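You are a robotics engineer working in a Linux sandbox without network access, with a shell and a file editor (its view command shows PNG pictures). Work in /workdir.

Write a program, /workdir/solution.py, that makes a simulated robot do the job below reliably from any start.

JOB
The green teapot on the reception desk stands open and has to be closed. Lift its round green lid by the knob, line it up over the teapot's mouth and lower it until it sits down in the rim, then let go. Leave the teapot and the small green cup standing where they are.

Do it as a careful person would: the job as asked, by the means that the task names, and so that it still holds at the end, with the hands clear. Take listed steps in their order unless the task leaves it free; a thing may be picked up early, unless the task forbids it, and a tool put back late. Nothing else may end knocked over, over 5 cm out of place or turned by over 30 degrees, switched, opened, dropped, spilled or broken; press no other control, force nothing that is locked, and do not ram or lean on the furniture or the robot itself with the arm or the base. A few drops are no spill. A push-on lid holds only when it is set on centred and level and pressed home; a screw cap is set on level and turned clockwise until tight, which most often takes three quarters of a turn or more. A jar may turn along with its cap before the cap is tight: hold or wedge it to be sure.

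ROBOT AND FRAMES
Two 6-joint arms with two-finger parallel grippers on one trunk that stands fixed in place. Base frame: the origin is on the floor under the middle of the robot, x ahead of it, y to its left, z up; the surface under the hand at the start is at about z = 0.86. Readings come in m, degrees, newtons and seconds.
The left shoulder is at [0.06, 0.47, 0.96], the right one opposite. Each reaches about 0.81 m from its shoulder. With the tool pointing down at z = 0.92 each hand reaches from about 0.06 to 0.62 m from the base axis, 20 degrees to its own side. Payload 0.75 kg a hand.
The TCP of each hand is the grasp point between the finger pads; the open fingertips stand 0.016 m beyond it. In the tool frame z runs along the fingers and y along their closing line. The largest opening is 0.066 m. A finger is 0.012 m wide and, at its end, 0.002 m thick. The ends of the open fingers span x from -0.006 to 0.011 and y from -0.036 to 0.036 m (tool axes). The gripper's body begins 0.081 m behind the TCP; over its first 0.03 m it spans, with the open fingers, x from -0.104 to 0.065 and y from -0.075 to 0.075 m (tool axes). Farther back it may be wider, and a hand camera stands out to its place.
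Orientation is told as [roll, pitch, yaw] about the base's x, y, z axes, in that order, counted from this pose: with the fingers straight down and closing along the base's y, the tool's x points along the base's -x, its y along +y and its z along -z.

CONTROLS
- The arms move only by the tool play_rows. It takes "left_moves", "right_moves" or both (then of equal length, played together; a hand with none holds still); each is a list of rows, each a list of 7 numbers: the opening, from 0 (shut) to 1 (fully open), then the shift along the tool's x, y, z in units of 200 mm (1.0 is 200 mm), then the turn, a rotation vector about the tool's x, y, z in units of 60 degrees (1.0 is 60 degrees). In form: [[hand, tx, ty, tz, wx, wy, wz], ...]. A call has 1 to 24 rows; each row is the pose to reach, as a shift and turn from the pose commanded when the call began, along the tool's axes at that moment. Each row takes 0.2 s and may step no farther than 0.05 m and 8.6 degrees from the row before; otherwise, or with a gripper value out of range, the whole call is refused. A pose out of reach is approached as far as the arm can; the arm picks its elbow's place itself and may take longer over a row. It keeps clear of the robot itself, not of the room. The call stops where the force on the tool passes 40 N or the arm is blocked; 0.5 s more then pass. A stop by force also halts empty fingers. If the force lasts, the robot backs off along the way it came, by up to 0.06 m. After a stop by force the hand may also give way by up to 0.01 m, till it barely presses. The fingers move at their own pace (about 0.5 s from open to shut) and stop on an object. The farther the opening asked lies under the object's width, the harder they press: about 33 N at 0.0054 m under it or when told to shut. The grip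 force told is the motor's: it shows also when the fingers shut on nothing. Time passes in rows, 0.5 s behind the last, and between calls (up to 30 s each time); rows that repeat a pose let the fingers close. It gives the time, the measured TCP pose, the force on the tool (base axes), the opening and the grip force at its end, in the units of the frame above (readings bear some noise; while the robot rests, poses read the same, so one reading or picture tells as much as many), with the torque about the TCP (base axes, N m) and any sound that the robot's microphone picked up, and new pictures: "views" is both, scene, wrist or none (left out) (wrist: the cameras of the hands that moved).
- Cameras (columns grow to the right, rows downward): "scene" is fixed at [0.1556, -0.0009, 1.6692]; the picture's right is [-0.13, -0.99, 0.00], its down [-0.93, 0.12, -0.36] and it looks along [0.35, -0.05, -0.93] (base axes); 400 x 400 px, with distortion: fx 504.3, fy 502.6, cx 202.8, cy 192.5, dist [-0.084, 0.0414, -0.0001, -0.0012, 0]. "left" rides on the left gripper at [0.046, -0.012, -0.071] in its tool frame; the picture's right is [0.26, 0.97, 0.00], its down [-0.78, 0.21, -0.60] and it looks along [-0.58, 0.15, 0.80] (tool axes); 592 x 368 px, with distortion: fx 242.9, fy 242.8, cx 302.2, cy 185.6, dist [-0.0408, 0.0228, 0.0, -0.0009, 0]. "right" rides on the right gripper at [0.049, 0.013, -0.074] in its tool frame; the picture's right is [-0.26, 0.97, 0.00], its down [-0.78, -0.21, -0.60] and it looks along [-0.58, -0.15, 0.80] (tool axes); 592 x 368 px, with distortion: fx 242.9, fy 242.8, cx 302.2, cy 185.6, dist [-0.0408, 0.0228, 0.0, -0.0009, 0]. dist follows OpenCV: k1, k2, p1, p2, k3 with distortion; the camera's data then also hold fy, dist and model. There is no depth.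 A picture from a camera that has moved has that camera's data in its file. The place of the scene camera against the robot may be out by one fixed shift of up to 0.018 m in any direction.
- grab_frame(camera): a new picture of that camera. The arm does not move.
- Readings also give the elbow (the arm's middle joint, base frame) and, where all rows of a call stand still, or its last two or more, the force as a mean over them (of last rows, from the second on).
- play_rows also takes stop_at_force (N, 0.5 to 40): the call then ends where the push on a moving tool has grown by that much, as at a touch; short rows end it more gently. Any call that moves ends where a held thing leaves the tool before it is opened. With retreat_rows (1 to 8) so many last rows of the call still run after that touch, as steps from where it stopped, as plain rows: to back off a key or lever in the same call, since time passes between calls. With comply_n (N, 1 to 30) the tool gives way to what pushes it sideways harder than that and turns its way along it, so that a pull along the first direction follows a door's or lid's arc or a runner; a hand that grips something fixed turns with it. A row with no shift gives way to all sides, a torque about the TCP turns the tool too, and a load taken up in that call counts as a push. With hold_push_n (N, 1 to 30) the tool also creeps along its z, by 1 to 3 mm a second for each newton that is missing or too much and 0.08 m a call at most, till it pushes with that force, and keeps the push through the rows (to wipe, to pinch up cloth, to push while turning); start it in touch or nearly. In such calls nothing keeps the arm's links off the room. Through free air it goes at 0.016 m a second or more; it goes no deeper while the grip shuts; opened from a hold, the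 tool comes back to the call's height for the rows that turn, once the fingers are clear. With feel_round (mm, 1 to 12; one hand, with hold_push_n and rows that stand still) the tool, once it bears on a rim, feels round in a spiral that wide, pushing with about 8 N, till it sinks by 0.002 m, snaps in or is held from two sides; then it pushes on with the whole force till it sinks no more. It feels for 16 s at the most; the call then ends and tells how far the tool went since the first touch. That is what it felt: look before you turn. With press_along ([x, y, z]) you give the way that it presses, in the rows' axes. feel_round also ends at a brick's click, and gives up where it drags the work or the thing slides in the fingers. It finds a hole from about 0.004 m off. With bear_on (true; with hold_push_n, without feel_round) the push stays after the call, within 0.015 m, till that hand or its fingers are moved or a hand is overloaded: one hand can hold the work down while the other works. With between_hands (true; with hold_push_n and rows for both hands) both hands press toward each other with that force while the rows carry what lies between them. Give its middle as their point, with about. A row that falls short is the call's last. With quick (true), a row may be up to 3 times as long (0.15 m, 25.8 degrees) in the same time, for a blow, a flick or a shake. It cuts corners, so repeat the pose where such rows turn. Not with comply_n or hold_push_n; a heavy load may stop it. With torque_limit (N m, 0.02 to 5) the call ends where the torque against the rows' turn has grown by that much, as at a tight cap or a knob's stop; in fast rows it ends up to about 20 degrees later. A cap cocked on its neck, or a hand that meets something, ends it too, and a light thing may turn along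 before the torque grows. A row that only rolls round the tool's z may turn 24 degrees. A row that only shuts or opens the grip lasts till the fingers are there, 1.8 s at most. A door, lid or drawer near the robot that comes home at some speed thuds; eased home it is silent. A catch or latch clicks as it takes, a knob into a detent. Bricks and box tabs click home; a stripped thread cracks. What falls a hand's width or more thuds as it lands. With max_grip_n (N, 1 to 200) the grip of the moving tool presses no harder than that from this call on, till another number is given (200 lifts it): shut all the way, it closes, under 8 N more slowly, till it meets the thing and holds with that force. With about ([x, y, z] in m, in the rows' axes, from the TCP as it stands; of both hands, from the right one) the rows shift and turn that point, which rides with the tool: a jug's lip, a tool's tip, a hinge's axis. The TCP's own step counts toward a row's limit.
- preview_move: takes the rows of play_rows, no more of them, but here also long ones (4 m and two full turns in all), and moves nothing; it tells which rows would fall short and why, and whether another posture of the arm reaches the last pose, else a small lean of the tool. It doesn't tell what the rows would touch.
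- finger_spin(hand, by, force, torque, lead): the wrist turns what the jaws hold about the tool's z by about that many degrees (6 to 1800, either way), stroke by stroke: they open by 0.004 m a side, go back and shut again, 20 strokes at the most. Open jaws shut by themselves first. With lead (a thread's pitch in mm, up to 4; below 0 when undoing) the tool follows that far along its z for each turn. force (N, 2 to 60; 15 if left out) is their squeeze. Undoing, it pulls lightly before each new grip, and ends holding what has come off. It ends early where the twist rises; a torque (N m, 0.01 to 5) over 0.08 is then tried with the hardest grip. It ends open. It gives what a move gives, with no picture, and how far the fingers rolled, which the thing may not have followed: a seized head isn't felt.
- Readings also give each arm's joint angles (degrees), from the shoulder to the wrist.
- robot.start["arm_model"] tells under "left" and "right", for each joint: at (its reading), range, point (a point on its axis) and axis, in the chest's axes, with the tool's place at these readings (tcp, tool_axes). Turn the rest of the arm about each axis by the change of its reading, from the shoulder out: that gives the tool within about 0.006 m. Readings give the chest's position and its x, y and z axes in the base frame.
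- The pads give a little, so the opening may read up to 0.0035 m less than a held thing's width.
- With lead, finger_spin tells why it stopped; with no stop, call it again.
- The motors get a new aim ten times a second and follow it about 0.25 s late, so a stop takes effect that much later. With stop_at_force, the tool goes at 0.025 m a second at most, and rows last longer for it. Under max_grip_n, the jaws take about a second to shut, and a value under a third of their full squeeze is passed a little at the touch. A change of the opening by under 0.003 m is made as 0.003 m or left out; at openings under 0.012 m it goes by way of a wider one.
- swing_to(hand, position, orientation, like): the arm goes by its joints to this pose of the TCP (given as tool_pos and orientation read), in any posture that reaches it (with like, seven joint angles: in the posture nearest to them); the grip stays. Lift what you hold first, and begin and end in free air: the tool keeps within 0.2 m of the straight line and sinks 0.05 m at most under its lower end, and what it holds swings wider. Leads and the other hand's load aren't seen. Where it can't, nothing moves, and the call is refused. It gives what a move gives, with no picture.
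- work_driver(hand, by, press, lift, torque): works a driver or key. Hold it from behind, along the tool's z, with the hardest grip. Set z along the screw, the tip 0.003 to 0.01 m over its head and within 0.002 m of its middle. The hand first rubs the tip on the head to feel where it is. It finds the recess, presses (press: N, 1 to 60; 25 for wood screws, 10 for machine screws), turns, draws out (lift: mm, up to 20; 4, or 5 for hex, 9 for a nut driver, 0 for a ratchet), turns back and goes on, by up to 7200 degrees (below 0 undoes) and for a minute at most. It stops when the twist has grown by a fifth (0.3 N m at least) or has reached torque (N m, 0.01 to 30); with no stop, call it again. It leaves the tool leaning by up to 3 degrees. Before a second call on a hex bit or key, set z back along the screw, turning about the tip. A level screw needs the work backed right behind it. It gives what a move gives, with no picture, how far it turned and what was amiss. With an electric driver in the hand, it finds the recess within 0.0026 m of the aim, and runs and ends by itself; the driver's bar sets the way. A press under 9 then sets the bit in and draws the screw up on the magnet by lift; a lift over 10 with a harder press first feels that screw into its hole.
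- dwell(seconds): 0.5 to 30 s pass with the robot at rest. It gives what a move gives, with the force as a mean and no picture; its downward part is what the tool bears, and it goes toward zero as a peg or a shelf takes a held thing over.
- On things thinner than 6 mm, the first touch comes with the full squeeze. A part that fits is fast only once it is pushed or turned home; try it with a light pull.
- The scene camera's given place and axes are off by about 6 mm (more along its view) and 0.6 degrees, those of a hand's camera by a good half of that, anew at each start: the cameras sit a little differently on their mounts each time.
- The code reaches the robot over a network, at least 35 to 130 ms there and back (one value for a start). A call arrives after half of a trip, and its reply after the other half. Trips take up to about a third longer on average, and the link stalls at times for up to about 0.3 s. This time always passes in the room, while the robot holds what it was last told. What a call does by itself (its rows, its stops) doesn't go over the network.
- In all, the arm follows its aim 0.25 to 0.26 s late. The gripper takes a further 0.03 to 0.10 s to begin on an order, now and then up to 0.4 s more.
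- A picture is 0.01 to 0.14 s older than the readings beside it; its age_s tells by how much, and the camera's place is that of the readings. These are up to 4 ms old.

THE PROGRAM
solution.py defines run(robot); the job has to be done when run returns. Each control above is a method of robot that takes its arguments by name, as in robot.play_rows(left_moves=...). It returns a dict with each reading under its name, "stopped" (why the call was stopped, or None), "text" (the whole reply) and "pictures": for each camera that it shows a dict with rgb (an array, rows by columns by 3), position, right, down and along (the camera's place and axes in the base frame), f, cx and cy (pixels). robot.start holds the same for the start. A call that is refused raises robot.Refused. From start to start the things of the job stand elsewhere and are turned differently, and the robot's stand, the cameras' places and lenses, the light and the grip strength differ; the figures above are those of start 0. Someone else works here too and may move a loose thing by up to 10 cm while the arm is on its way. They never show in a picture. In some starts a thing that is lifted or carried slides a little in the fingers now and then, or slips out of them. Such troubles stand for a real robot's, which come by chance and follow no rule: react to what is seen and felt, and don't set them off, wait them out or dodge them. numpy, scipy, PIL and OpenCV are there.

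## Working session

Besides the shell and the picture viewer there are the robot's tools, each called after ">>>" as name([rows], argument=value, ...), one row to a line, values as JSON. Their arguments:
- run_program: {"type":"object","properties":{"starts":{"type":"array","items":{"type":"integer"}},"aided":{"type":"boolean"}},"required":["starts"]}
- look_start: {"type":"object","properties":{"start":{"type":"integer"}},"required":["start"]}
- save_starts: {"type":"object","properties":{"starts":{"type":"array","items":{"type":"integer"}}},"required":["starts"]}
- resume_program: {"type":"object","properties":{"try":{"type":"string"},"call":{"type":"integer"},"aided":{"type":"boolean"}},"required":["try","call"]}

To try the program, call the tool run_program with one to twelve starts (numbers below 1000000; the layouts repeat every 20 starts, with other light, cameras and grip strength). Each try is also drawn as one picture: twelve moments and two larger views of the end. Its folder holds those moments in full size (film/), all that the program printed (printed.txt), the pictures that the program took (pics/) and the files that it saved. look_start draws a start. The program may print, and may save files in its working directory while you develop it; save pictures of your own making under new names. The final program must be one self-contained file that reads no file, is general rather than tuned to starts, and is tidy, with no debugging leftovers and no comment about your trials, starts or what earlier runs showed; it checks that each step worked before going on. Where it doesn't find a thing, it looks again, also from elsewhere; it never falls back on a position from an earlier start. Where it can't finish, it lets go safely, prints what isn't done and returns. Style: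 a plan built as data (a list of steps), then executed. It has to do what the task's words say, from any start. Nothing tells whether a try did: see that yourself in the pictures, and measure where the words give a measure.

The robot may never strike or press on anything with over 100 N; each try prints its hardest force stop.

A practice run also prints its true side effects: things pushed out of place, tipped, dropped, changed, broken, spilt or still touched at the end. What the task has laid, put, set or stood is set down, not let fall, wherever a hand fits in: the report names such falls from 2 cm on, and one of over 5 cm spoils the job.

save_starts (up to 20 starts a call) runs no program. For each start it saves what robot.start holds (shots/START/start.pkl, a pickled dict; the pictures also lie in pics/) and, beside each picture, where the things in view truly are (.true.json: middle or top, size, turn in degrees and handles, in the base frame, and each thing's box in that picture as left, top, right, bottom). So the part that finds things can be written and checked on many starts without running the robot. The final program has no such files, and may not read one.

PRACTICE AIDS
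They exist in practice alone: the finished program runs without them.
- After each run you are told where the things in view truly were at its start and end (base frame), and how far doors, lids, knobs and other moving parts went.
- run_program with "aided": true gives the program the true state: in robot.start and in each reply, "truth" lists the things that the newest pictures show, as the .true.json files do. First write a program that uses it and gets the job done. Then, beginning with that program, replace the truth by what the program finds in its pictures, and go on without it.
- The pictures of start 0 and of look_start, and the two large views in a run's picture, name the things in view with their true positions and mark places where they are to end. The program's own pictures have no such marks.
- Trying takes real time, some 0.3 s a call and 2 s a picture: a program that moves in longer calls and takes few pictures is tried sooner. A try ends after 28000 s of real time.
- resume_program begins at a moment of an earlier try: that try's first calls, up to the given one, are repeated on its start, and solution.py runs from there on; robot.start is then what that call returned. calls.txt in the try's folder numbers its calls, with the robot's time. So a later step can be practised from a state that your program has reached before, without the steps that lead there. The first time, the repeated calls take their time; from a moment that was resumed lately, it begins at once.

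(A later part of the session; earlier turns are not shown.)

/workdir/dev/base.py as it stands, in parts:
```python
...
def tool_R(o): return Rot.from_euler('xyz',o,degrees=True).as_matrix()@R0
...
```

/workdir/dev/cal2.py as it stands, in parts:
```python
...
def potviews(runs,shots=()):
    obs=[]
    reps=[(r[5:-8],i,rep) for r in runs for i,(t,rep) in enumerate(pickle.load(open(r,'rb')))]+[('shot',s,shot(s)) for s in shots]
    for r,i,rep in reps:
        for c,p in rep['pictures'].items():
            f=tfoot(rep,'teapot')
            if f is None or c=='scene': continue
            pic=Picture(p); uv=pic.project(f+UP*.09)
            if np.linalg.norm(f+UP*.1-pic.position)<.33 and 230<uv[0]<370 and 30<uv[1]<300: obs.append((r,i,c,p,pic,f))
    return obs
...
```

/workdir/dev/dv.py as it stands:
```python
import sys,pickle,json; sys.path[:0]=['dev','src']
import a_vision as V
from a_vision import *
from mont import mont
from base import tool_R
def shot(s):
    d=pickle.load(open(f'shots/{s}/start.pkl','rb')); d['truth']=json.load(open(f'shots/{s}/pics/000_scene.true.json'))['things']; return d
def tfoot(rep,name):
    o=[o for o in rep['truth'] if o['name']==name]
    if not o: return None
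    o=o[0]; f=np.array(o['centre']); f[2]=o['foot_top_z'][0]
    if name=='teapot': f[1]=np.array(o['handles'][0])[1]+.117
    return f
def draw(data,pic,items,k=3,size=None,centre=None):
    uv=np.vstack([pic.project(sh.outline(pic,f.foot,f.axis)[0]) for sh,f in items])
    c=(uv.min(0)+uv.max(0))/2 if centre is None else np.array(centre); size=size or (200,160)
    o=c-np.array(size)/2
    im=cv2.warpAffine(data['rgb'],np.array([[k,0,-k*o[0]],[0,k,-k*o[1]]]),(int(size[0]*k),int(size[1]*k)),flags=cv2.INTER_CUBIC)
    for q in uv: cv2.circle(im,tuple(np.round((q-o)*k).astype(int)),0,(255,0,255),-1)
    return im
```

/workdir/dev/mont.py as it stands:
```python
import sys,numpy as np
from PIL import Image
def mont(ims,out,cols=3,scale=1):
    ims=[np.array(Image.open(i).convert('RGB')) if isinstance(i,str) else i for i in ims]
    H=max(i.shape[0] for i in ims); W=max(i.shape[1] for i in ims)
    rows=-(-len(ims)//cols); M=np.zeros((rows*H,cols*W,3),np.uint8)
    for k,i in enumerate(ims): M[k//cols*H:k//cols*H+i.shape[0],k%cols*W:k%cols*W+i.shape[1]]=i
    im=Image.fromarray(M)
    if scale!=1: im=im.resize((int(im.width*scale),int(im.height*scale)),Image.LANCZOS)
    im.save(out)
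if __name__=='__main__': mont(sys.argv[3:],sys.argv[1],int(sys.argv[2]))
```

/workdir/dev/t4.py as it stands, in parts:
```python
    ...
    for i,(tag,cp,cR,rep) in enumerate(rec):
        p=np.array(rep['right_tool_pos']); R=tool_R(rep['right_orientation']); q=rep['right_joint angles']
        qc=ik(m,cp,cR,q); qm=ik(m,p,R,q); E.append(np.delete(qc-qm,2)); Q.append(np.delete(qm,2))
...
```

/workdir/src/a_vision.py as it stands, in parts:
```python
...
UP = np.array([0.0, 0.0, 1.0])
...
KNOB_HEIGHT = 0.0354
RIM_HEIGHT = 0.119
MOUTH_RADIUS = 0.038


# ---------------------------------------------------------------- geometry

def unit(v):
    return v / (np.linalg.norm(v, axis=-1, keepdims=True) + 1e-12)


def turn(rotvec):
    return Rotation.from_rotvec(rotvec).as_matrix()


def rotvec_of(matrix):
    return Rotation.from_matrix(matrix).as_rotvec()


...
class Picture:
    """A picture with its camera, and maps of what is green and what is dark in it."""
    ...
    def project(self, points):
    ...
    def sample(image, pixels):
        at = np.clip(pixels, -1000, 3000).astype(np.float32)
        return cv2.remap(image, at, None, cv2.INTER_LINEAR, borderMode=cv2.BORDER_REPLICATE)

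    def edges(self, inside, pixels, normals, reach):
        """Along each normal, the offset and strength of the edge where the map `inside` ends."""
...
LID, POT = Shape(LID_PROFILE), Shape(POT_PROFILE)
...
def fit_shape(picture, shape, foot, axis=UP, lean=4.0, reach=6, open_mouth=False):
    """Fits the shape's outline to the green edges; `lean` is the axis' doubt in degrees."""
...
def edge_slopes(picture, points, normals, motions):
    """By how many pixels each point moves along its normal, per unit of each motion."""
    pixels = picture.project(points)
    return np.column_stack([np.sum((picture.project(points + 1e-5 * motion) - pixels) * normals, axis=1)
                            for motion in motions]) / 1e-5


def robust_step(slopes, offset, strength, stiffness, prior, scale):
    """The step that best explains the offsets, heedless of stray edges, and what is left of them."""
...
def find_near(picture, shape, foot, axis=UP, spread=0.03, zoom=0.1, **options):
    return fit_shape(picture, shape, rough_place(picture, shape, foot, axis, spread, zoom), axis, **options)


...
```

View /workdir/pics/z.png

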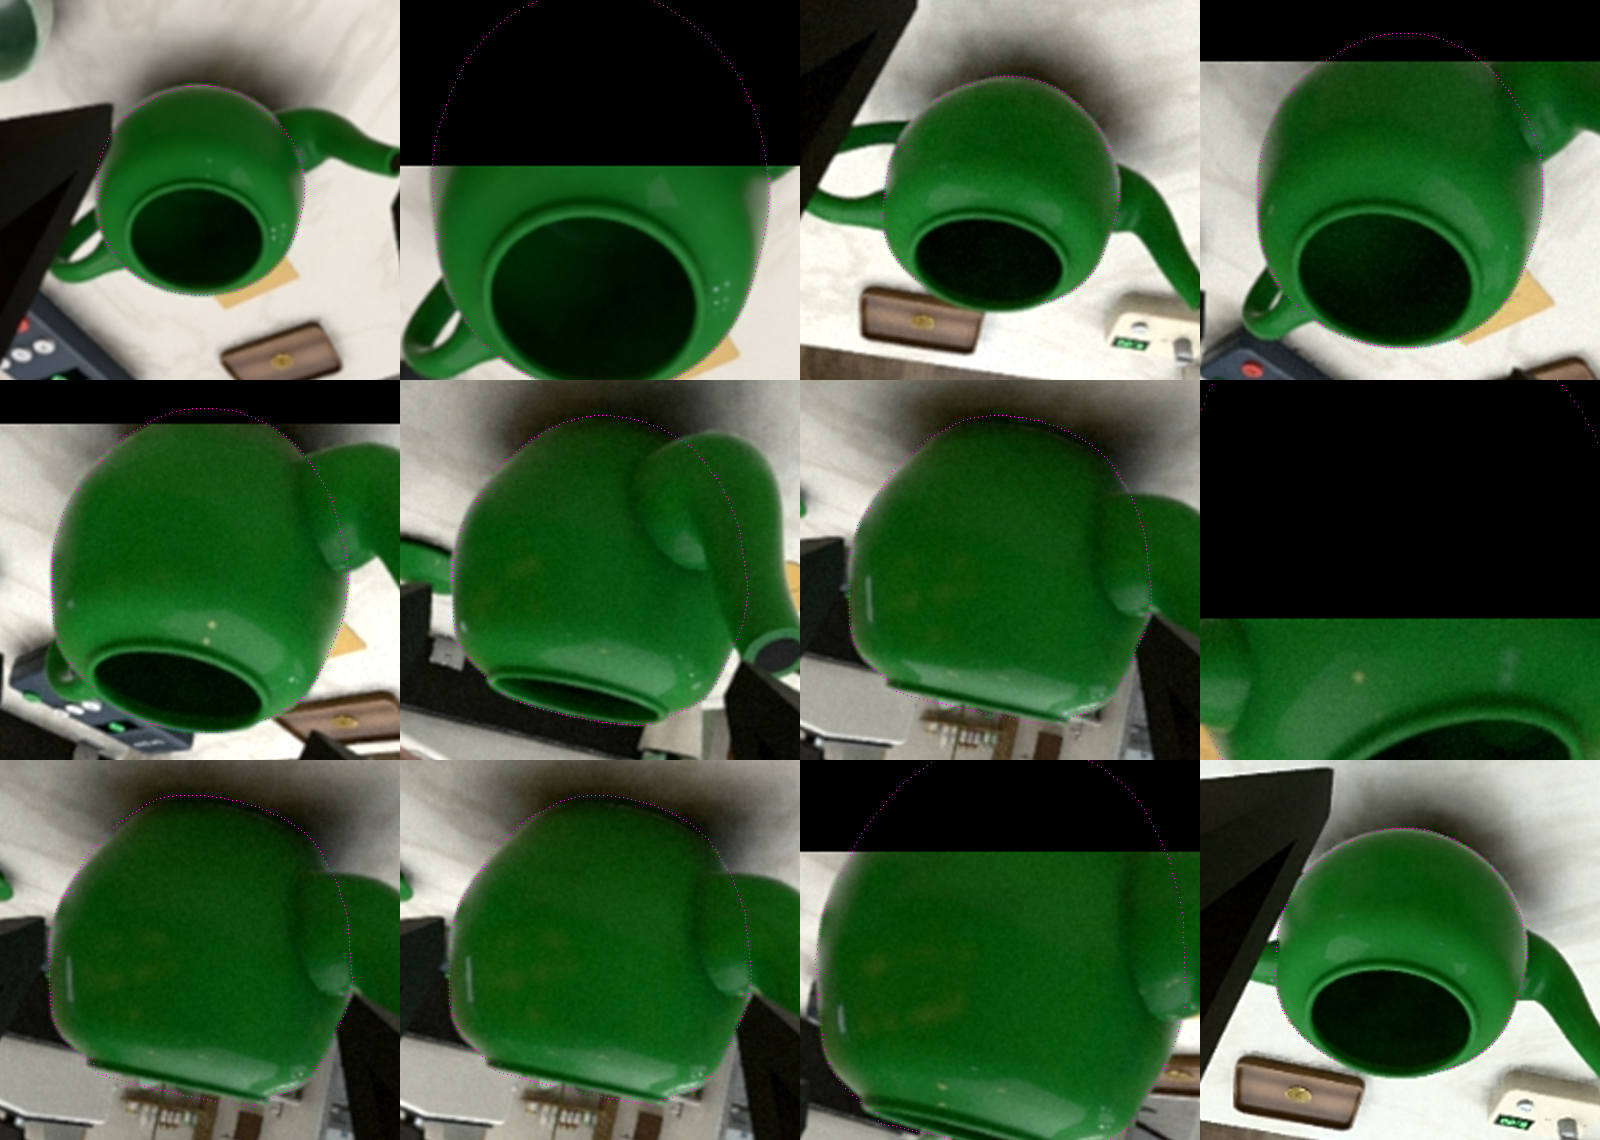

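```bash
cd /workdir; cat > dev/cal3.py <<'EOF'
from dv import *
from scipy.optimize import least_squares
def corners(pic,side):
    m=(pic.rgb.max(2)<100)&(pic.purity<.3); m=m.astype(np.uint8)
    m[:60]=0; m[230:]=0; m[:,:140]=0; m[:,470:]=0
    lab,n=ndimage.label(m); best=None
    for c in cv2.findContours(m,cv2.RETR_EXTERNAL,cv2.CHAIN_APPROX_NONE)[0]:
        if cv2.contourArea(c)<1500 or (c[:,0,0].mean()>302)!=(side>0): continue
        P=cv2.approxPolyDP(c,1.3,True)[:,0].astype(float); c=c[:,0]
        for i in range(len(P)):
            a,b,cc,d=[P[(i+k)%len(P)] for k in range(4)]
            if 11<np.linalg.norm(b-cc)<24 and np.linalg.norm(a-b)>25 and np.linalg.norm(d-cc)>25 and abs(b[0]-302)<115:
                L=[]
                for u,v in((b,a),(b,cc),(cc,d)):
                    l=np.linalg.norm(v-u); e=(v-u)/l; q=u+e*np.arange(3,min(l-2.5,40))[:,None]; nn=np.tile(e[::-1]*[1,-1],(len(q),1))
                    if pic.sample(pic.dark,(q+3*nn)[None]).mean()>.5: nn=-nn
                    off,st=pic.edges(pic.dark,q,nn,2); q=q+nn*off[:,None]
                    vx,vy,x,y=cv2.fitLine(q.astype(np.float32),cv2.DIST_HUBER,0,.01,.01)[:,0]; L.append(np.array([vy,-vx,vx*y-vy*x],float))
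                X=[np.cross(L[0],L[1]),np.cross(L[1],L[2])]; X=[x[:2]/x[2] for x in X]
                if X[0][1]>X[1][1]: X=X[::-1]; L=L[::-1]
                best=(X,[L[0],L[2]])
    return best
D=[]
for s in range(40):
    d=shot(s)
    for h in('left','right'):
        pic=Picture(d['pictures'][h]); c=[corners(pic,-1),corners(pic,1)]
        if all(c): D.append((s,h,pic,np.array(d[h+'_tool_pos']),tool_R(d[h+'_orientation']),c))
print(len(D))
def res(x):
    r=[]
    for n,(s,h,pic,p,R,c) in enumerate(D):
        t=x[7+3*n:10+3*n]
        for side,(X,L) in zip((-1,1),c):
            M=np.array([[x[0],side*x[1],16],[x[2],side*33,x[6]],[x[3],side*x[4],-4],[x[5],side*33,-4]])
            uv=pic.project((M-t)/1e3@R.T+p)
            r+=[*(uv[0]-X[0]),*(uv[1]-X[1]),L[0]@[*uv[2],1],L[1]@[*uv[3],1]]
        r+=list(t/30)
    return np.array(r)
s=least_squares(res,np.r_[8,34,-2,12,40,-6,16,np.zeros(3*len(D))],loss='soft_l1')
print(np.round(s.x[:7],2),np.median(abs(s.fun))); T=s.x[7:].reshape(-1,3); print(T.std(0),abs(T).max(0))
for h in('left','right'): print(h,T[[d[1]==h for d in D]].mean(0),sum(d[1]==h for d in D),np.round(s.fun.reshape(len(D),-1)[[d[1]==h for d in D]].mean(0),1))
print(np.round(s.fun.reshape(len(D),-1).std(0),1))
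EOF
python3 dev/cal3.py
```

```text
5
[ 9.45 30.2  -3.89 21.39 15.48 -9.08 23.39] 0.6590085089677018
[3.14526379 1.55718627 2.09248672] [5.44166268 2.87544271 3.97451926]
left [nan nan nan] 0 [nan nan nan nan nan nan nan nan nan nan nan nan nan nan nan]
right [ 0.00340524 -0.56170886  2.04341346] 5 [ -0.8 -35.2   2.2 -31.9   4.2   1.4  -0.4   1.3   2.7   0.   -4.1  -0.1
   0.   -0.    0.1]
[ 0.3 29.4  3.7 26.7  4.1  2.9  0.8  0.9  0.6  0.8  4.   0.2  0.1  0.1
  0.1]/workdir/dev/cal3.py:42: RuntimeWarning: Mean of empty slice.
  for h in('left','right'): print(h,T[[d[1]==h for d in D]].mean(0),sum(d[1]==h for d in D),np.round(s.fun.reshape(len(D),-1)[[d[1]==h for d in D]].mean(0),1))
numpy/_core/_methods.py:136: RuntimeWarning: invalid value encountered in divide
  ret = um.true_divide(
```

```bash
cd /workdir; python3 - <<'EOF'
s=open('src/a_vision.py').read()
s=s.replace("MOUTH_RADIUS = 0.038\n","""MOUTH_RADIUS = 0.038

# The outline of an open finger's end as its hand's camera sees it (tool axes, mm).
FINGER_END = np.array([(13.0, 44.0, -4.0), (8.0, 34.5, 16.0), (-2.0, 33.0, 16.0), (-5.0, 33.0, -4.0)])
""")
s+='''

def camera_mount_error(picture, position, axes):
    """How far a hand's camera sits off its given place (tool axes), told by the open fingers; or None."""
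    points, normals = [], []
    for side in (-1, 1):
        corners = FINGER_END * [1, side, 1] / 1000 @ axes.T + position
        pixels = picture.project(corners)
        for k in range(len(corners) - 1):
            points.append(np.linspace(corners[k], corners[k + 1], 16)[2:-2])
            normals.append(np.tile(unit((pixels[k] - pixels[k + 1])[::-1] * [side, -side]), (12, 1)))
    points, normals = np.vstack(points), np.vstack(normals)
    grid = np.linspace(-0.012, 0.012, 21)
    shifts = np.stack(np.meshgrid(grid, grid, grid), axis=-1).reshape(-1, 3)
    pixels = picture.project(points + shifts[:, None])
    votes = picture.sample(picture.dark, pixels - 2.5 * normals) - picture.sample(picture.dark, pixels + 2.5 * normals)
    shift = shifts[votes.sum(axis=1).argmax()]
    for _ in range(3):
        offset, strength = picture.edges(picture.dark, picture.project(points + shift), normals, 3)
        slopes = edge_slopes(picture, points + shift, normals, np.eye(3))
        step, misfit = robust_step(slopes, offset, strength, np.full(3, 100.0), np.zeros(3), 0.7)
        shift = shift + step
    seen = ((strength > 0.4) & (np.abs(misfit) < 1.2)).reshape(6, -1).mean(axis=1)
    return -shift @ axes if np.sum(seen > 0.5) >= 5 else None
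'''
open('src/a_vision.py','w').write(s)
EOF
cat > dev/cal3.py <<'EOF'
from dv import *
from scipy.optimize import least_squares
d=shot(15); pic=Picture(d['pictures']['right']); p=np.array(d['right_tool_pos']); R=tool_R(d['right_orientation'])
obs={-1:np.array([(190,181.7),(222.9,161.7),(231.2,180.4),(223.8,230)]),1:np.array([(430,124.6),(388.3,122.1),(389.2,144.2),(430,213.8)])}
def M(x): return np.array([[x[0],x[1],-4],[x[2],x[3],16],[x[4],33,16],[x[5],x[6],-4]])
def ld(uv,a,b): return (uv-a)@unit((b-a)[::-1]*[1,-1])
def r0(x):
    r=[]
    for sd in(-1,1):
        uv=pic.project((M(x)*[1,sd,1]-x[7:])/1e3@R.T+p); o=obs[sd]
        r+=[*(uv[1]-o[1]),*(uv[2]-o[2]),ld(uv[0],o[0],o[1]),ld(uv[3],o[2],o[3])]
    return np.r_[r,x[7:]/10,(x[6]-33)/3]
s=least_squares(r0,[13,44,8,34.5,-2,-5,33,0,0,0]); x=s.x[:7]; print(np.round(s.x,1),np.round(s.fun,1))
for it in range(2):
    V.FINGER_END=M(x); D=[]
    for s in range(40):
        d=shot(s)
        for h in('left','right'):
            pic=Picture(d['pictures'][h]); p=np.array(d[h+'_tool_pos']); R=tool_R(d[h+'_orientation']); t=camera_mount_error(pic,p,R)
            if t is None: continue
            E=[]
            for sd in(-1,1):
                uv=pic.project((M(x)*[1,sd,1]/1e3-t)@R.T+p)
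                for k in range(3):
                    q=np.linspace(uv[k],uv[k+1],12)[2:-2]; n=np.tile(unit((uv[k]-uv[k+1])[::-1]*[sd,-sd]),(8,1)); off,st=pic.edges(pic.dark,q,n,3); E.append((q+n*off[:,None],st))
            D.append((s,h,pic,p,R,t*1e3,E))
    def res(x):
        r=[]
        for n,(s,h,pic,p,R,_,E) in enumerate(D):
            t=x[7+3*n:10+3*n]
            for j,sd in enumerate((-1,1)):
                uv=pic.project((M(x)*[1,sd,1]-t)/1e3@R.T+p)
                r+=[ld(E[3*j+k][0],uv[k],uv[k+1])*E[3*j+k][1] for k in range(3)]
            r.append(t/4)
        return np.concatenate(r)
    s=least_squares(res,np.r_[x,np.ravel([d[5] for d in D])],loss='soft_l1',max_nfev=12); x=s.x[:7]; T=s.x[7:].reshape(-1,3)
    print(len(D),np.round(M(x),1).tolist(),np.median(abs(s.fun)),T.std(0),abs(T).max(0))
    for h in('left','right'): print(h,T[[d[1]==h for d in D]].mean(0),sum(d[1]==h for d in D))
EOF
python3 dev/cal3.py
```

```text
[ -0.4  80.7   7.4  32.8  -1.8 -12.4  36.6   0.   -0.5   4.2] [-0.3  0.2  0.6 -0.4  0.  -0.3 -0.3  0.   0.7 -0.   0.  -0.4  0.  -0.1
  0.4  1.2]
16 [[11.9, 46.2, -4.0], [9.4, 33.0, 16.0], [-0.9, 33.0, 16.0], [-7.6, 34.7, -4.0]] 0.11056788796470488 [2.99707695 1.86923567 4.21877485] [ 9.00721575  4.22266768 10.2101706 ]
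left [ 0.93428492  0.70289395 -2.35031561] 9
right [-0.50714521  0.11443581 -2.35343954] 7
79 [[11.9, 44.9, -4.0], [8.8, 33.1, 16.0], [-1.4, 33.0, 16.0], [-8.5, 34.9, -4.0]] 0.15637410096607113 [2.86144331 2.21578044 3.64792377] [ 8.67226115  5.46248756 10.10148463]
left [-0.20603474 -0.36693458 -1.45327063] 40
right [ 0.12107803  0.71037791 -1.45573336] 39
```

```bash
cd /workdir; python3 - <<'EOF'
s=open('src/a_vision.py').read()
s=s.replace("[(13.0, 44.0, -4.0), (8.0, 34.5, 16.0), (-2.0, 33.0, 16.0), (-5.0, 33.0, -4.0)]","[(11.9, 44.9, -4.0), (8.8, 33.1, 16.0), (-1.4, 33.0, 16.0), (-8.5, 34.9, -4.0)]")
open('src/a_vision.py','w').write(s)
EOF
cat > src/b_arm.py <<'EOF'


# ---------------------------------------------------------------- moving

Pose = namedtuple("Pose", "position axes")
FINGERS_DOWN = np.diag([-1.0, 1.0, -1.0])
WRIST_TO_TOOL = np.array([[0.0, 0.0, 1.0], [0.0, 1.0, 0.0], [-1.0, 0.0, 0.0]])
PINCH = np.array([0.003, 0.0, 0.0085])  # where the knob's middle lies between the pads (tool axes)
JOINT_GRAIN = np.radians([0.03, 0.05, 0.06, 0.2, 0.1, 0.2])  # smaller joint steps are left out


class Trouble(Exception):
    """A step did not work."""


def tool_axes(heading, tilt):
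    """Fingers that close level and lean `tilt` degrees from straight down toward `heading`."""
    return Rotation.from_euler("yz", [-tilt, heading], degrees=True).as_matrix() @ FINGERS_DOWN


def shifted(pose, by):
    return Pose(pose.position + by, pose.axes)


class Arm:
    """One arm: its kinematics, and moves that take up the play of its soft joints."""

    def __init__(self, robot, side, readings):
        self.robot, self.side, self.readings = robot, side, readings
        model = readings["arm_model"][side]
        points = np.array([model["point"][1], model["point"][3], model["point"][5], model["tcp"]])
        self.shoulder = points[0] + readings["chest position"]
        self.upper, self.fore, self.hand = np.linalg.norm(np.diff(points, axis=0), axis=1)
        self.opening = 1.0
        self.forget_play()

    @property
    def pose(self):
        turned = Rotation.from_euler("xyz", self.readings[self.side + "_orientation"], degrees=True)
        return Pose(np.array(self.readings[self.side + "_tool_pos"]), turned.as_matrix() @ FINGERS_DOWN)

    @property
    def width(self):
        return self.readings[self.side + "_gripper_width"]

    def heading_to(self, point):
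        return np.degrees(np.arctan2(*(point - self.shoulder)[1::-1]))

    def joints(self, pose):
        """Waist, upper arm's rise, elbow's bend, forearm's roll, wrist's bend and roll, in radians."""
        wrist = pose.position - self.hand * pose.axes[:, 2] - self.shoulder
        cosine = (wrist @ wrist - self.upper ** 2 - self.fore ** 2) / (2 * self.upper * self.fore)
        bend = np.arccos(np.clip(cosine, -1, 1))
        waist = np.arctan2(wrist[1], wrist[0])
        rise = (np.arctan2(wrist[2], np.hypot(*wrist[:2]))
                + np.arctan2(self.fore * np.sin(bend), self.upper + self.fore * np.cos(bend)))
        forearm = Rotation.from_euler("ZY", [waist, bend - rise]).as_matrix()
        m = forearm.T @ pose.axes @ WRIST_TO_TOOL.T
        return np.array([waist, rise, bend, np.arctan2(m[1, 0], -m[2, 0]),
                         np.arccos(np.clip(m[0, 0], -1, 1)), np.arctan2(m[0, 1], m[0, 2])])

    def pose_at(self, joints):
        waist, rise, bend = joints[:3]
        upper, forearm = Rotation.from_euler("ZY", [[waist, -rise], [waist, bend - rise]]).as_matrix()
        axes = forearm @ Rotation.from_euler("XYX", joints[3:]).as_matrix() @ WRIST_TO_TOOL
        return Pose(self.shoulder + self.upper * upper[:, 0] + self.fore * forearm[:, 0]
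                    + self.hand * axes[:, 2], axes)

    def ease(self, pose):
        """Degrees left to the nearest joint limit, straight elbow or straight wrist."""
        _, rise, bend, roll, wrist, spin = np.degrees(self.joints(pose))
        return min(2 * (rise - 10), bend - 14, 160 - bend, (150 - abs(roll)) / 2,
                   wrist - 12, 2 * (124 - wrist), (165 - abs(spin)) / 2)

    def play(self, joints):
        """How far each joint's aim has to go back before the joint follows; it grows with the load."""
        lever = self.upper * np.cos(joints[1]) + self.fore * np.cos(joints[1] - joints[2])
        return np.radians([0.3, 4.7 * max(lever, 0.2), 1.0, 0.1, 0.4, 0.1])

    def forget_play(self):
        self.slack_up = self.slack_down = 0.3 * self.play(self.joints(self.pose))

    def route(self, target, pace):
        """Joint angles row by row along the straight line, bridging what the arm can't pass."""
        start = self.pose
        shift, twist = target.position - start.position, rotvec_of(target.axes @ start.axes.T)
        count = int(max(np.linalg.norm(shift) / pace, np.degrees(np.linalg.norm(twist)) / 6)) + 1
        path = [self.joints(start)]
        for share in np.arange(1, count + 1) / count:
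            pose = Pose(start.position + share * shift, turn(share * twist) @ start.axes)
            if share == 1 or self.ease(pose) > 3:
                joints = self.joints(pose)
                gap = np.linalg.norm(pose.position - self.pose_at(path[-1]).position)
                rows = int(max(gap / pace, np.degrees(np.abs(joints - path[-1]).max()) / 12)) + 1
                path += list(np.linspace(path[-1], joints, rows + 1)[1:])
        return path[1:]

    def rows(self, aims):
        """The rows of play_rows that lead from the first of these joint aims through the others."""
        poses = [self.pose_at(aims[0])]
        for before, aim in zip(aims, aims[1:]):
            last, pose = poses[-1], self.pose_at(aim)
            count = int(max(np.linalg.norm(pose.position - last.position) / 0.044,
                            np.degrees(np.linalg.norm(rotvec_of(last.axes.T @ pose.axes))) / 7.2)) + 1
            poses += [self.pose_at(joints) for joints in np.linspace(before, aim, count + 1)[1:]]
        origin, axes = poses[0]
        return [[self.opening, *((pose.position - origin) @ axes / 0.2).tolist(),
                 *(np.degrees(rotvec_of(axes.T @ pose.axes)) / 60).tolist()] for pose in poses[1:]]

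    def follow(self, path):
        """Plays a joint path, leading each joint by its play, and learns the play from the result."""
        start = self.joints(self.pose)
        held, turned_at, way, lead, aims = start, start, np.zeros(6), np.zeros(6), [start]
        for joints in path:
            moves = np.abs(joints - held) > JOINT_GRAIN
            new_way = np.where(moves, np.sign(joints - held), way)
            turned_at, way = np.where(new_way != way, held, turned_at), new_way
            lead = (way > 0) * self.slack_up - (way < 0) * self.slack_down
            if len(aims) == 1:
                aims.append(held + lead)
            held = np.where(moves, joints, held)
            aims.append(held + lead)
        rows = self.rows(aims + aims[-1:])
        if len(rows) > 24:
            self.follow(path[:len(path) // 2])
            self.follow(path[len(path) // 2:])
            return
        self.send(rows)
        reached = self.joints(self.pose)
        usual, short = self.play(reached), (held - reached) * way
        moved = (reached - turned_at) * way > JOINT_GRAIN / 2
        play = self.slack_up + self.slack_down
        play = np.where(np.abs(lead) > play / 2, np.clip(play + 0.7 * short, 0.6 * usual, 1.3 * usual), play)
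        if np.abs(reached - start)[:3].max() > np.radians(15):
            play = usual
        ahead = np.where(moved, 0.0, 0.08 * usual)
        self.slack_up = np.where(way > 0, ahead, np.where(way < 0, play - ahead, np.minimum(self.slack_up, play)))
        self.slack_down = play - self.slack_up

    def send(self, rows, **options):
        try:
            reply = self.robot.play_rows(**{self.side + "_moves": rows}, **options)
        except self.robot.Refused as refusal:
            raise Trouble(f"a move of the {self.side} arm was refused: {refusal}") from refusal
        self.readings.update(reply)
        if reply["stopped"] or "out of reach" in reply["text"]:
            self.forget_play()
            raise Trouble(f"the {self.side} arm did not get there: {reply['stopped'] or 'out of reach'}")

    def move(self, target, pace=0.03, within=None):
        """Goes to the target, `pace` m a row; with `within`, corrects until it reads that near."""
        if self.ease(target) < 0:
            raise Trouble(f"the {self.side} arm can't reach {np.round(target.position, 3)}")
        for _ in range(5):
            self.follow(self.route(target, pace))
            if within is None or np.linalg.norm((self.pose.position - target.position) * [1, 1, 0.6]) < within:
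                break

    def grip(self, opening, **options):
        self.opening = opening
        self.send([[opening, 0, 0, 0, 0, 0, 0]] * 3, **options)
EOF
cat > dev/e4.py <<'EOF'

import pickle
class Spy:
    def __init__(s,r): s.r=r; s.start=r.start; s.Refused=r.Refused; s.log=[('start',r.start)]; s.tag=''; s.truth={}; s.note(r.start)
    def note(s,rep):
        for o in rep.get('truth') or []: s.truth[o['name']]=o
    def __getattr__(s,n):
        def f(**k):
            rep=getattr(s.r,n)(**k); s.log.append((s.tag,rep)); s.note(rep); return rep
        return f
def run(robot):
    robot=Spy(robot)
    try: body(robot)
    finally: pickle.dump(robot.log,open('log.pkl','wb'))
def body(robot):
    rd=dict(robot.start); A={h:Arm(robot,h,rd) for h in('left','right')}
    mount={h:camera_mount_error(Picture(rd['pictures'][h]),*A[h].pose) for h in A}
    camp={h:(rd['pictures'][h]['position']-A[h].pose.position)@A[h].pose.axes for h in A}
    def look(h): return Picture(robot.grab_frame(camera=h)['pictures'][h],A[h].pose.axes@mount[h])
    def say(t):
        o=robot.truth['teapot lid']; print(len(robot.log)-1,t,'lid',o['centre'],o['tilt'],o['foot_top_z'],o['handles'][0],'pot',robot.truth['teapot']['centre'],'tcp',rd['right_tool_pos'],'F',rd['right_contact_force'],a.width)
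    def view(arm,t,az,el,d,tilt):
        c=t-d*tool_axes(az,90-el)[:,2]; R=tool_axes(az+(-6 if arm.side=='left' else 6),tilt); return Pose(c-R@camp[arm.side],R)
    a,o=A['right'],A['left']
    pot=np.array(robot.truth['teapot']['handles'][0])+[0,.117,0]; pot[2]=.979
    knob=lambda: np.array(robot.truth['teapot lid']['handles'][0])
    robot.tag='pot'
    for el,t in[(40,15),(28,22),(18,30)]: o.move(view(o,pot,o.heading_to(pot)+10,el,.22,t),within=.003); look('left')
    T=45; az=a.heading_to(knob())-35; R=tool_axes(az,T); robot.tag='lid'
    a.move(view(a,knob(),az,45,.2,25),within=.003)
    k=knob()
    for off in [(-.045,.035),(-.02,.012),(0,0),(0,0)]:
        pic=look('right'); f=find_near(pic,LID,knob()-UP*KNOB_HEIGHT); k=f.foot+f.axis*KNOB_HEIGHT
        print('fit %.2f'%f.match,np.round((k-knob())*1e3,1),np.round(np.degrees(f.axis[:2]),1),np.round(((k-a.pose.position)@a.pose.axes-PINCH)*1e3,1))
        n=len(robot.log); tg=Pose(k-R@PINCH+off[0]*tool_axes(az,90)[:,2]+UP*off[1],R); a.move(tg,pace=.015,within=.0008); print('calls',len(robot.log)-n,np.round((a.pose.position-tg.position)*1e3,1))
    a.grip(0.); say('grip'); robot.tag='held'
    def held():
        f=fit_shape(look('right'),LID,a.pose.position+a.pose.axes@PINCH-UP*KNOB_HEIGHT,reach=10); k=f.foot+f.axis*KNOB_HEIGHT
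        print('held %.2f'%f.match,np.round(np.degrees(f.axis[:2]),1),np.round(((k-a.pose.position)@a.pose.axes-PINCH)*1e3,1))
    held(); a.move(shifted(a.pose,UP*.15),pace=.02); held(); say('lift')
    R=tool_axes(a.heading_to(pot),T); robot.tag='over'
    a.move(Pose(pot+UP*.06-R@PINCH,R),pace=.02,within=.002); held(); look('left'); say('over')
    for z in(.05,.046):
        a.move(shifted(a.pose,pot+UP*z-knob()),within=.0006); say('al')
    robot.grab_frame(camera='scene')
    for el,t in[(28,22),(18,30),(8,35),(-2,40)]: o.move(view(o,pot,o.heading_to(pot)+10,el,.22,t),within=.003); look('left')
    robot.tag='down'
    for i in range(8):
        d=pot-knob(); d[2]=-.003
        a.move(shifted(a.pose,d),within=.001); say('down')
    look('left'); held()
    a.grip(.6); say('open'); robot.tag='seated'; a.move(shifted(a.pose,-.05*R[:,2]+UP*.02)); a.grip(1.); look('right'); look('left'); say('end'); robot.grab_frame(camera='scene')
    for el,t in[(8,35),(18,30),(28,22)]: o.move(view(o,pot,o.heading_to(pot)+10,el,.22,t),within=.003); look('left')
EOF
cat src/a_vision.py src/b_arm.py dev/e4.py > solution.py; python3 - <<'EOF'
import pickle,solution as S,numpy as np
d=pickle.load(open('shots/8/start.pkl','rb'))
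for h in('left','right'):
    a=S.Arm(None,h,d); q=a.joints(a.pose); print(np.degrees(q).round(1),d[h+'_joint angles'],a.pose_at(q).position-a.pose.position,a.upper,a.fore,a.hand)
k=np.array([.39,-.15,.896])
for z in (0,.05,.1,.15): print(np.degrees(a.joints(S.Pose(k+[0,0,z],S.tool_axes(a.heading_to(k)-35,45)))).round())
EOF
```

```text
[-61.5  54.7  46.4   0.1  99.  -61.5] [61.5, 24.1, 0.0, 57.6, 0.0, 99.0, 61.5] [-1.11022302e-16 -5.55111512e-17  2.22044605e-16] 0.30588903216689545 0.2999727654304637 0.1997169246708951
[39.7 74.9 75.2 -0.  90.5 39.7] [39.7, 3.9, 0.0, 86.4, 0.0, 90.5, 39.7] [ 0.00000000e+00 -2.77555756e-17  2.22044605e-16] 0.30587706680952725 0.3000204826341028 0.1997200791107394
[ 57.  65. 107. -68.  35. 102.]
[ 57.  71. 103. -57.  39.  89.]
[ 57.  75.  99. -49.  45.  77.]
[ 57.  78.  92. -43.  51.  68.]
```

>>> run_program(starts=[8], aided=true)

```text
start 8: the program ran to its end; ended at 89 s after 89 calls; force stops 0; side effects: none; picture: runs/006_start8/film.png
truly, at the start (base frame, m): teapot lid middle [0.39, -0.15, 0.88], turned -90.0 degrees; teapot middle [0.46, 0.053, 0.919], turned -90.0 degrees; tea cup middle [0.31, -0.01, 0.888], turned -90.0 degrees; card terminal enter button middle [0.525, -0.226, 0.898], slid to -0.0 (shut 0.0, open 0.003); card terminal cancel button middle [0.525, -0.174, 0.898], slid to -0.0 (shut 0.0, open 0.003); card terminal nails key middle [0.56, -0.226, 0.898], slid to -0.0 (shut 0.0, open 0.003); card terminal lash key middle [0.56, -0.2, 0.898], slid to -0.0 (shut 0.0, open 0.003); card terminal facial key middle [0.56, -0.174, 0.898], slid to -0.0 (shut 0.0, open 0.003); visit card middle [0.3, 0.26, 0.86], turned -87.0 degrees; card terminal middle [0.6, -0.2, 0.878],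 turned -90.0 degrees; loyalty stamp middle [0.44, 0.32, 0.899], turned -90.0 degrees; sample drawer middle [0.426, -0.1, 0.719], slid to 0.0 (shut 0.0, open 0.39); gift card middle [0.6, 0.02, 0.86], turned -85.0 degrees; visit card middle [0.3, 0.42, 0.86], turned -90.0 degrees; till cash drawer middle [0.515, -0.57, 0.896], slid to 0.0 (shut 0.0, open 0.3); treatment timer start button middle [0.643, 0.202, 0.887], slid to -0.0 (shut 0.0, open 0.003)
truly, at the end (base frame, m): teapot lid middle [0.459, 0.049, 0.989], turned -47.0 degrees; teapot middle [0.462, 0.052, 0.919], turned -93.0 degrees; tea cup middle [0.31, -0.01, 0.888], turned -90.0 degrees; visit card middle [0.3, 0.26, 0.86], turned -87.0 degrees; loyalty stamp middle [0.44, 0.32, 0.899], turned -90.0 degrees; gift card middle [0.6, 0.02, 0.86], turned -85.0 degrees; card terminal cancel button middle [0.525, -0.174, 0.898], slid to -0.0 (shut 0.0, open 0.003); card terminal facial key middle [0.56, -0.174, 0.898], slid to -0.0 (shut 0.0, open 0.003); card terminal lash key middle [0.56, -0.2, 0.898], slid to -0.0 (shut 0.0, open 0.003); card terminal enter button middle [0.525, -0.226, 0.898], slid to -0.0 (shut 0.0, open 0.003); card terminal nails key middle [0.56, -0.226, 0.898], slid to -0.0 (shut 0.0, open 0.003); treatment timer start button middle [0.643, 0.202, 0.887], slid to -0.0 (shut 0.0, open 0.003); card terminal middle [0.6, -0.2, 0.878], turned -90.0 degrees; visit card middle [0.3, 0.42, 0.86], turned -90.0 degrees; timer minutes dial middle [0.66, 0.252, 0.894], turned to 0.0 degrees (shut 0.0, open 180.0); treatment timer middle [0.66, 0.23, 0.872], turned -90.0 degrees
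truly, parts that move: card terminal enter button slides from 0 (shut) to 3 (open) mm: -0 at the start, -0 to -0 on the way, -0 at the end; card terminal cancel button slides from 0 (shut) to 3 (open) mm: -0 at the start, -0 to -0 on the way, -0 at the end; card terminal nails key slides from 0 (shut) to 3 (open) mm: -0 at the start, -0 to -0 on the way, -0 at the end; card terminal lash key slides from 0 (shut) to 3 (open) mm: -0 at the start, -0 to -0 on the way, -0 at the end; card terminal facial key slides from 0 (shut) to 3 (open) mm: -0 at the start, -0 to -0 on the way, -0 at the end; sample drawer slides from 0 (shut) to 390 (open) mm: 0 at the start, 0 to 0 on the way, 0 at the end; till cash drawer slides from 0 (shut) to 300 (open) mm: 0 at the start, 0 to 0 on the way, 0 at the end; treatment timer start button slides from 0 (shut) to 3 (open) mm: -0 at the start, -0 to -0 on the way, -0 at the end
] [-2.1  2.7] [ 0.4  0.8 -0.9]
calls 2 [-0.3 -0.1 -0.7]
24 grip lid [0.39, -0.15, 0.88] 0 [0.86, 0.9] [0.39, -0.15, 0.896] pot [0.46, 0.053, 0.919] tcp [0.3914, -0.1485, 0.9065] F [8.3, 14.0, -0.6] 0.0189
held 0.72 [-2.   2.7] [-0.8 -0.1 -0.3]
held 0.65 [-2.3  2.9] [-0.6  0.1 -0.2]
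27 lift lid [0.391, -0.147, 1.027] 0 [1.007, 1.047] [0.391, -0.147, 1.043] pot [0.46, 0.053, 0.919] tcp [0.3916, -0.1496, 1.0526] F [1.8, -0.1, -11.3] 0.0189
held 0.54 [-4.2  0.2] [-0.4  0.4 -0.7]
32 over lid [0.459, 0.051, 1.028] 3 [1.006, 1.05] [0.459, 0.05, 1.044] pot [0.46, 0.053, 0.919] tcp [0.4574, 0.0464, 1.0487] F [16.7, 22.6, 3.8] 0.0189
37 al lid [0.461, 0.051, 1.011] 2 [0.989, 1.033] [0.46, 0.05, 1.027] pot [0.46, 0.053, 0.919] tcp [0.4587, 0.0467, 1.0318] F [-17.8, -21.7, -8.9] 0.0189
42 al lid [0.462, 0.05, 1.011] 2 [0.989, 1.033] [0.461, 0.05, 1.027] pot [0.46, 0.053, 0.919] tcp [0.4597, 0.0464, 1.0319] F [-15.5, -20.9, -8.9] 0.0189
53 down lid [0.461, 0.05, 1.009] 2 [0.987, 1.031] [0.46, 0.05, 1.025] pot [0.46, 0.053, 0.919] tcp [0.4586, 0.0466, 1.0299] F [-14.0, -17.8, -5.3] 0.0189
54 down lid [0.461, 0.051, 1.006] 2 [0.984, 1.029] [0.461, 0.05, 1.022] pot [0.46, 0.053, 0.919] tcp [0.4594, 0.0469, 1.0269] F [-7.6, -8.0, 0.2] 0.0189
55 down lid [0.461, 0.05, 1.003] 2 [0.981, 1.025] [0.46, 0.049, 1.019] pot [0.46, 0.053, 0.919] tcp [0.4585, 0.0461, 1.0234] F [19.7, 24.1, 3.8] 0.0189
59 down lid [0.461, 0.051, 1.001] 2 [0.979, 1.023] [0.461, 0.051, 1.017] pot [0.46, 0.053, 0.919] tcp [0.4589, 0.0478, 1.0213] F [1.6, 4.0, -8.8] 0.0189
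64 down lid [0.459, 0.05, 0.996] 2 [0.974, 1.018] [0.459, 0.049, 1.012] pot [0.46, 0.053, 0.919] tcp [0.457, 0.0463, 1.0168] F [2.4, 2.9, 6.5] 0.0189
69 down lid [0.461, 0.051, 0.993] 2 [0.971, 1.015] [0.461, 0.051, 1.009] pot [0.46, 0.053, 0.919] tcp [0.4595, 0.048, 1.0136] F [9.1, 9.5, -4.2] 0.0189
70 down lid [0.46, 0.05, 0.99] 2 [0.968, 1.012] [0.46, 0.05, 1.006] pot [0.46, 0.053, 0.919] tcp [0.4577, 0.0466, 1.0106] F [19.3, 24.0, 2.9] 0.0189
75 down lid [0.459, 0.049, 0.989] 3 [0.966, 1.012] [0.46, 0.049, 1.005] pot [0.462, 0.052, 0.919] tcp [0.4582, 0.0461, 1.0095] F [-4.6, -5.2, 7.0] 0.0185
held 0.37 [0.4 2.3] [-0.1  0.1 -1.7]
78 open lid [0.459, 0.049, 0.989] 0 [0.969, 1.009] [0.459, 0.049, 1.005] pot [0.462, 0.052, 0.919] tcp [0.4583, 0.0463, 1.0063] F [-2.7, -2.7, 4.7] 0.0396
82 end lid [0.459, 0.049, 0.989] 0 [0.969, 1.009] [0.459, 0.049, 1.005] pot [0.462, 0.052, 0.919] tcp [0.4361, 0.0164, 1.059] F [16.6, 23.0, 6.0] 0.0659
```

```bash
cd /workdir; head -8 runs/006_start8/printed.txt; cat > dev/t6.py <<'EOF'
from dv import *
L=pickle.load(open('runs/006_start8/log.pkl','rb'))
P=[(i,t,c,p) for i,(t,r) in enumerate(L) for c,p in r['pictures'].items() if i]
print([x[:3] for x in P])
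ims=[]
for i,t,c,p in P:
    if t in('over','down','seated') and c!='scene' or i in(21,25,28):
        im=p['rgb'][::-1,::-1]
        im=cv2.resize(im[90:290,160:420],None,fx=1.6,fy=1.6,interpolation=cv2.INTER_CUBIC) if c=='left' else im[48:368,80:496].copy()
        cv2.putText(im,f'{i}',(5,20),0,.7,(255,0,255),2); ims.append(im)
mont(ims,'pics/z.png',5,.9)
EOF
python3 dev/t6.py
```

```text
fit 0.85 [ 2.8 -3.2 -0.7] [-5.2  2.5] [-20.6  -9.1 110.6]
calls 2 [ 0.4  0.  -0.5]
fit 0.75 [7.  2.4 4.2] [-1.3  2.7] [-14.   5.  56.]
calls 1 [-0.2 -0.4 -0.2]
fit 0.80 [6.1 2.  3.6] [-1.7  2.7] [-4.9  0.1 22.4]
calls 5 [ 0.2 -0.8 -1.3]
fit 0.77 [5.2 1.9 2.7] [-2.1  2.7] [ 0.4  0.8 -0.9]
calls 2 [-0.3 -0.1 -0.7]
[(3, 'pot', 'left'), (5, 'pot', 'left'), (7, 'pot', 'left'), (10, 'lid', 'right'), (13, 'lid', 'right'), (15, 'lid', 'right'), (21, 'lid', 'right'), (25, 'held', 'right'), (27, 'held', 'right'), (31, 'over', 'right'), (32, 'over', 'left'), (43, 'over', 'scene'), (45, 'over', 'left'), (47, 'over', 'left'), (49, 'over', 'left'), (51, 'over', 'left'), (76, 'down', 'left'), (77, 'down', 'right'), (81, 'seated', 'right'), (82, 'seated', 'left'), (83, 'seated', 'scene'), (85, 'seated', 'left'), (87, 'seated', 'left'), (89, 'seated', 'left')]
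```

View /workdir/pics/z.png

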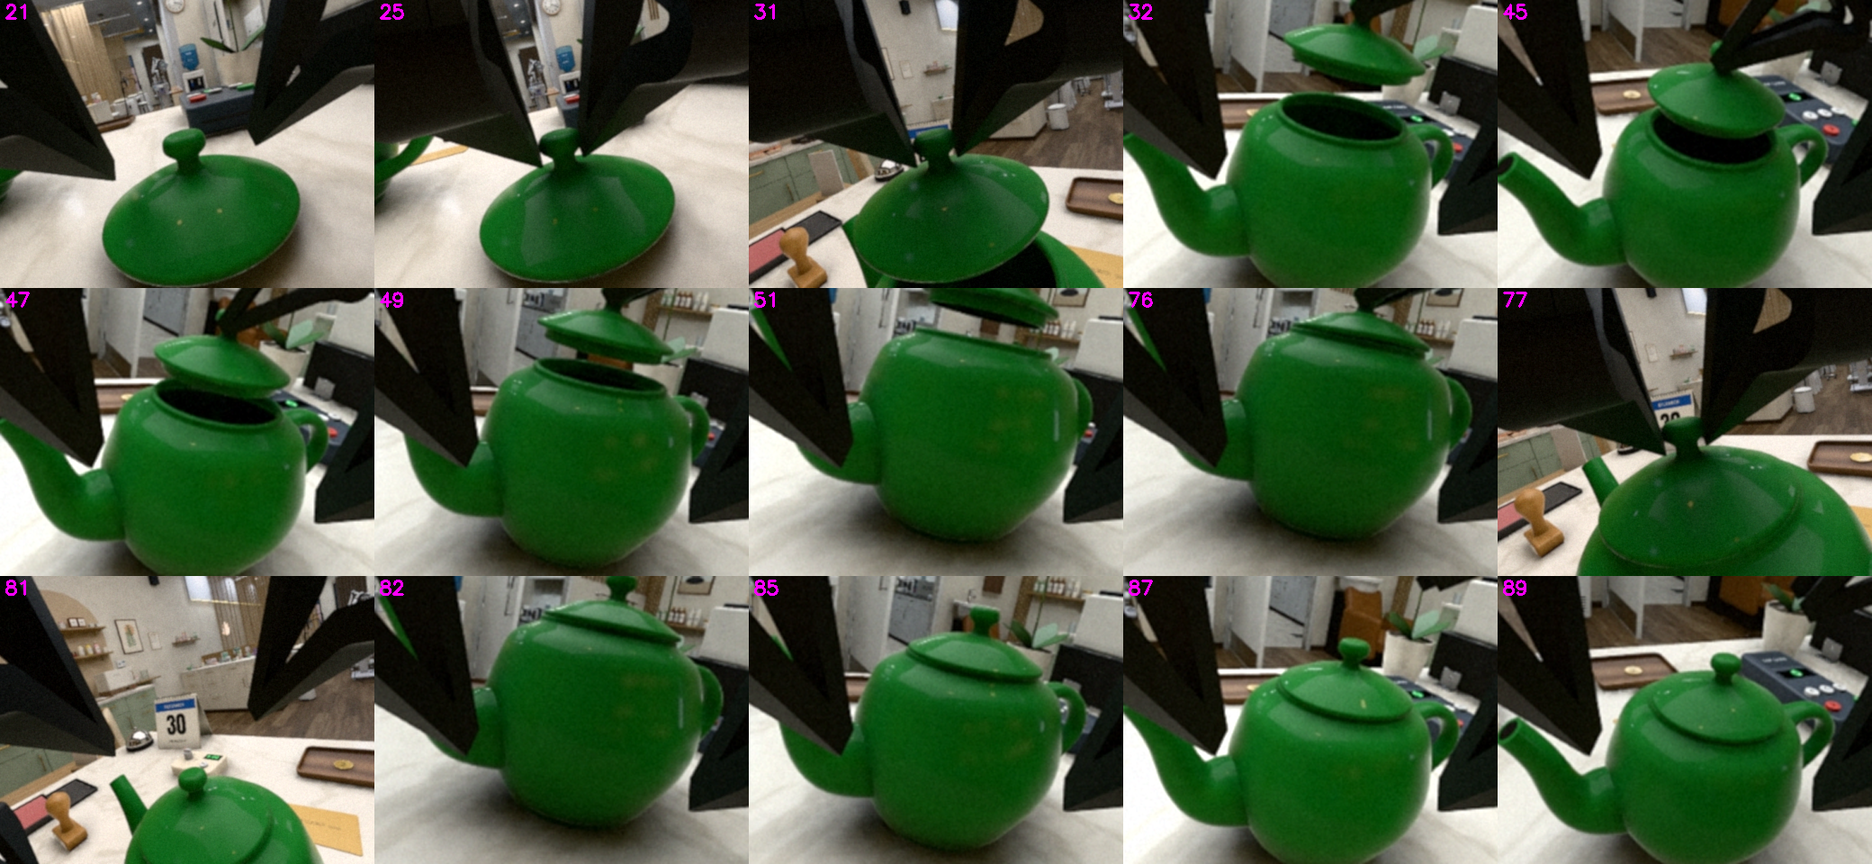

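```bash
cd /workdir; python3 - <<'EOF'
s=open('dev/e4.py').read()
i=s.index("    for el,t in[(28,22),(18,30),(8,35),(-2,40)]")
s=s[:i]+'''    for el,t,da in[(35,18,15),(28,22,15),(18,30,15),(8,35,15),(0,40,15),(5,38,45),(5,38,-5),(10,35,15)]: o.move(view(o,pot,o.heading_to(pot)+da,el,.21,t),within=.003); look('left')
    robot.tag='down'
    def rel(t):
        P=robot.truth['teapot']; c=np.array(P['centre']); hd=np.array(P['handles'][0]); c=c+(hd-c)*.0035/.1205; l=robot.truth['teapot lid']
        print(t,np.round((np.array(l['centre'])-[*c[:2],.989])*1e3,1),l['tilt'],'pot',np.round((c-pot)[:2]*1e3,1),P['yaw'],rd['right_contact_force']); return c
    d=pot+UP*.031-knob(); a.move(shifted(a.pose,d),pace=.004,within=.0015); rel('in'); look('left')
    e=R[:,1]
    for sg in [1]*5+[-1]*10+[1]*3:
        a.move(shifted(a.pose,e*.0012*sg)); c=rel('side')
    a.move(shifted(a.pose,UP*.012))
    for off in (.003,.0045,.006):
        c=rel('up'); d=c+e*off-knob(); d[2]=0; a.move(shifted(a.pose,d),within=.001); rel('off')
        for i in range(3):
            a.move(shifted(a.pose,UP*(1.005-knob()[2])/(3-i)),pace=.002); rel('dn')
        look('left'); a.move(shifted(a.pose,UP*(1.022-knob()[2])))
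'''
s=s.replace("print('fit","0 and print('fit").replace("print('calls","0 and print('calls")
open('dev/e5.py','w').write(s)
EOF
cat src/a_vision.py src/b_arm.py dev/e5.py > solution.py
```

```text
(no output)
```

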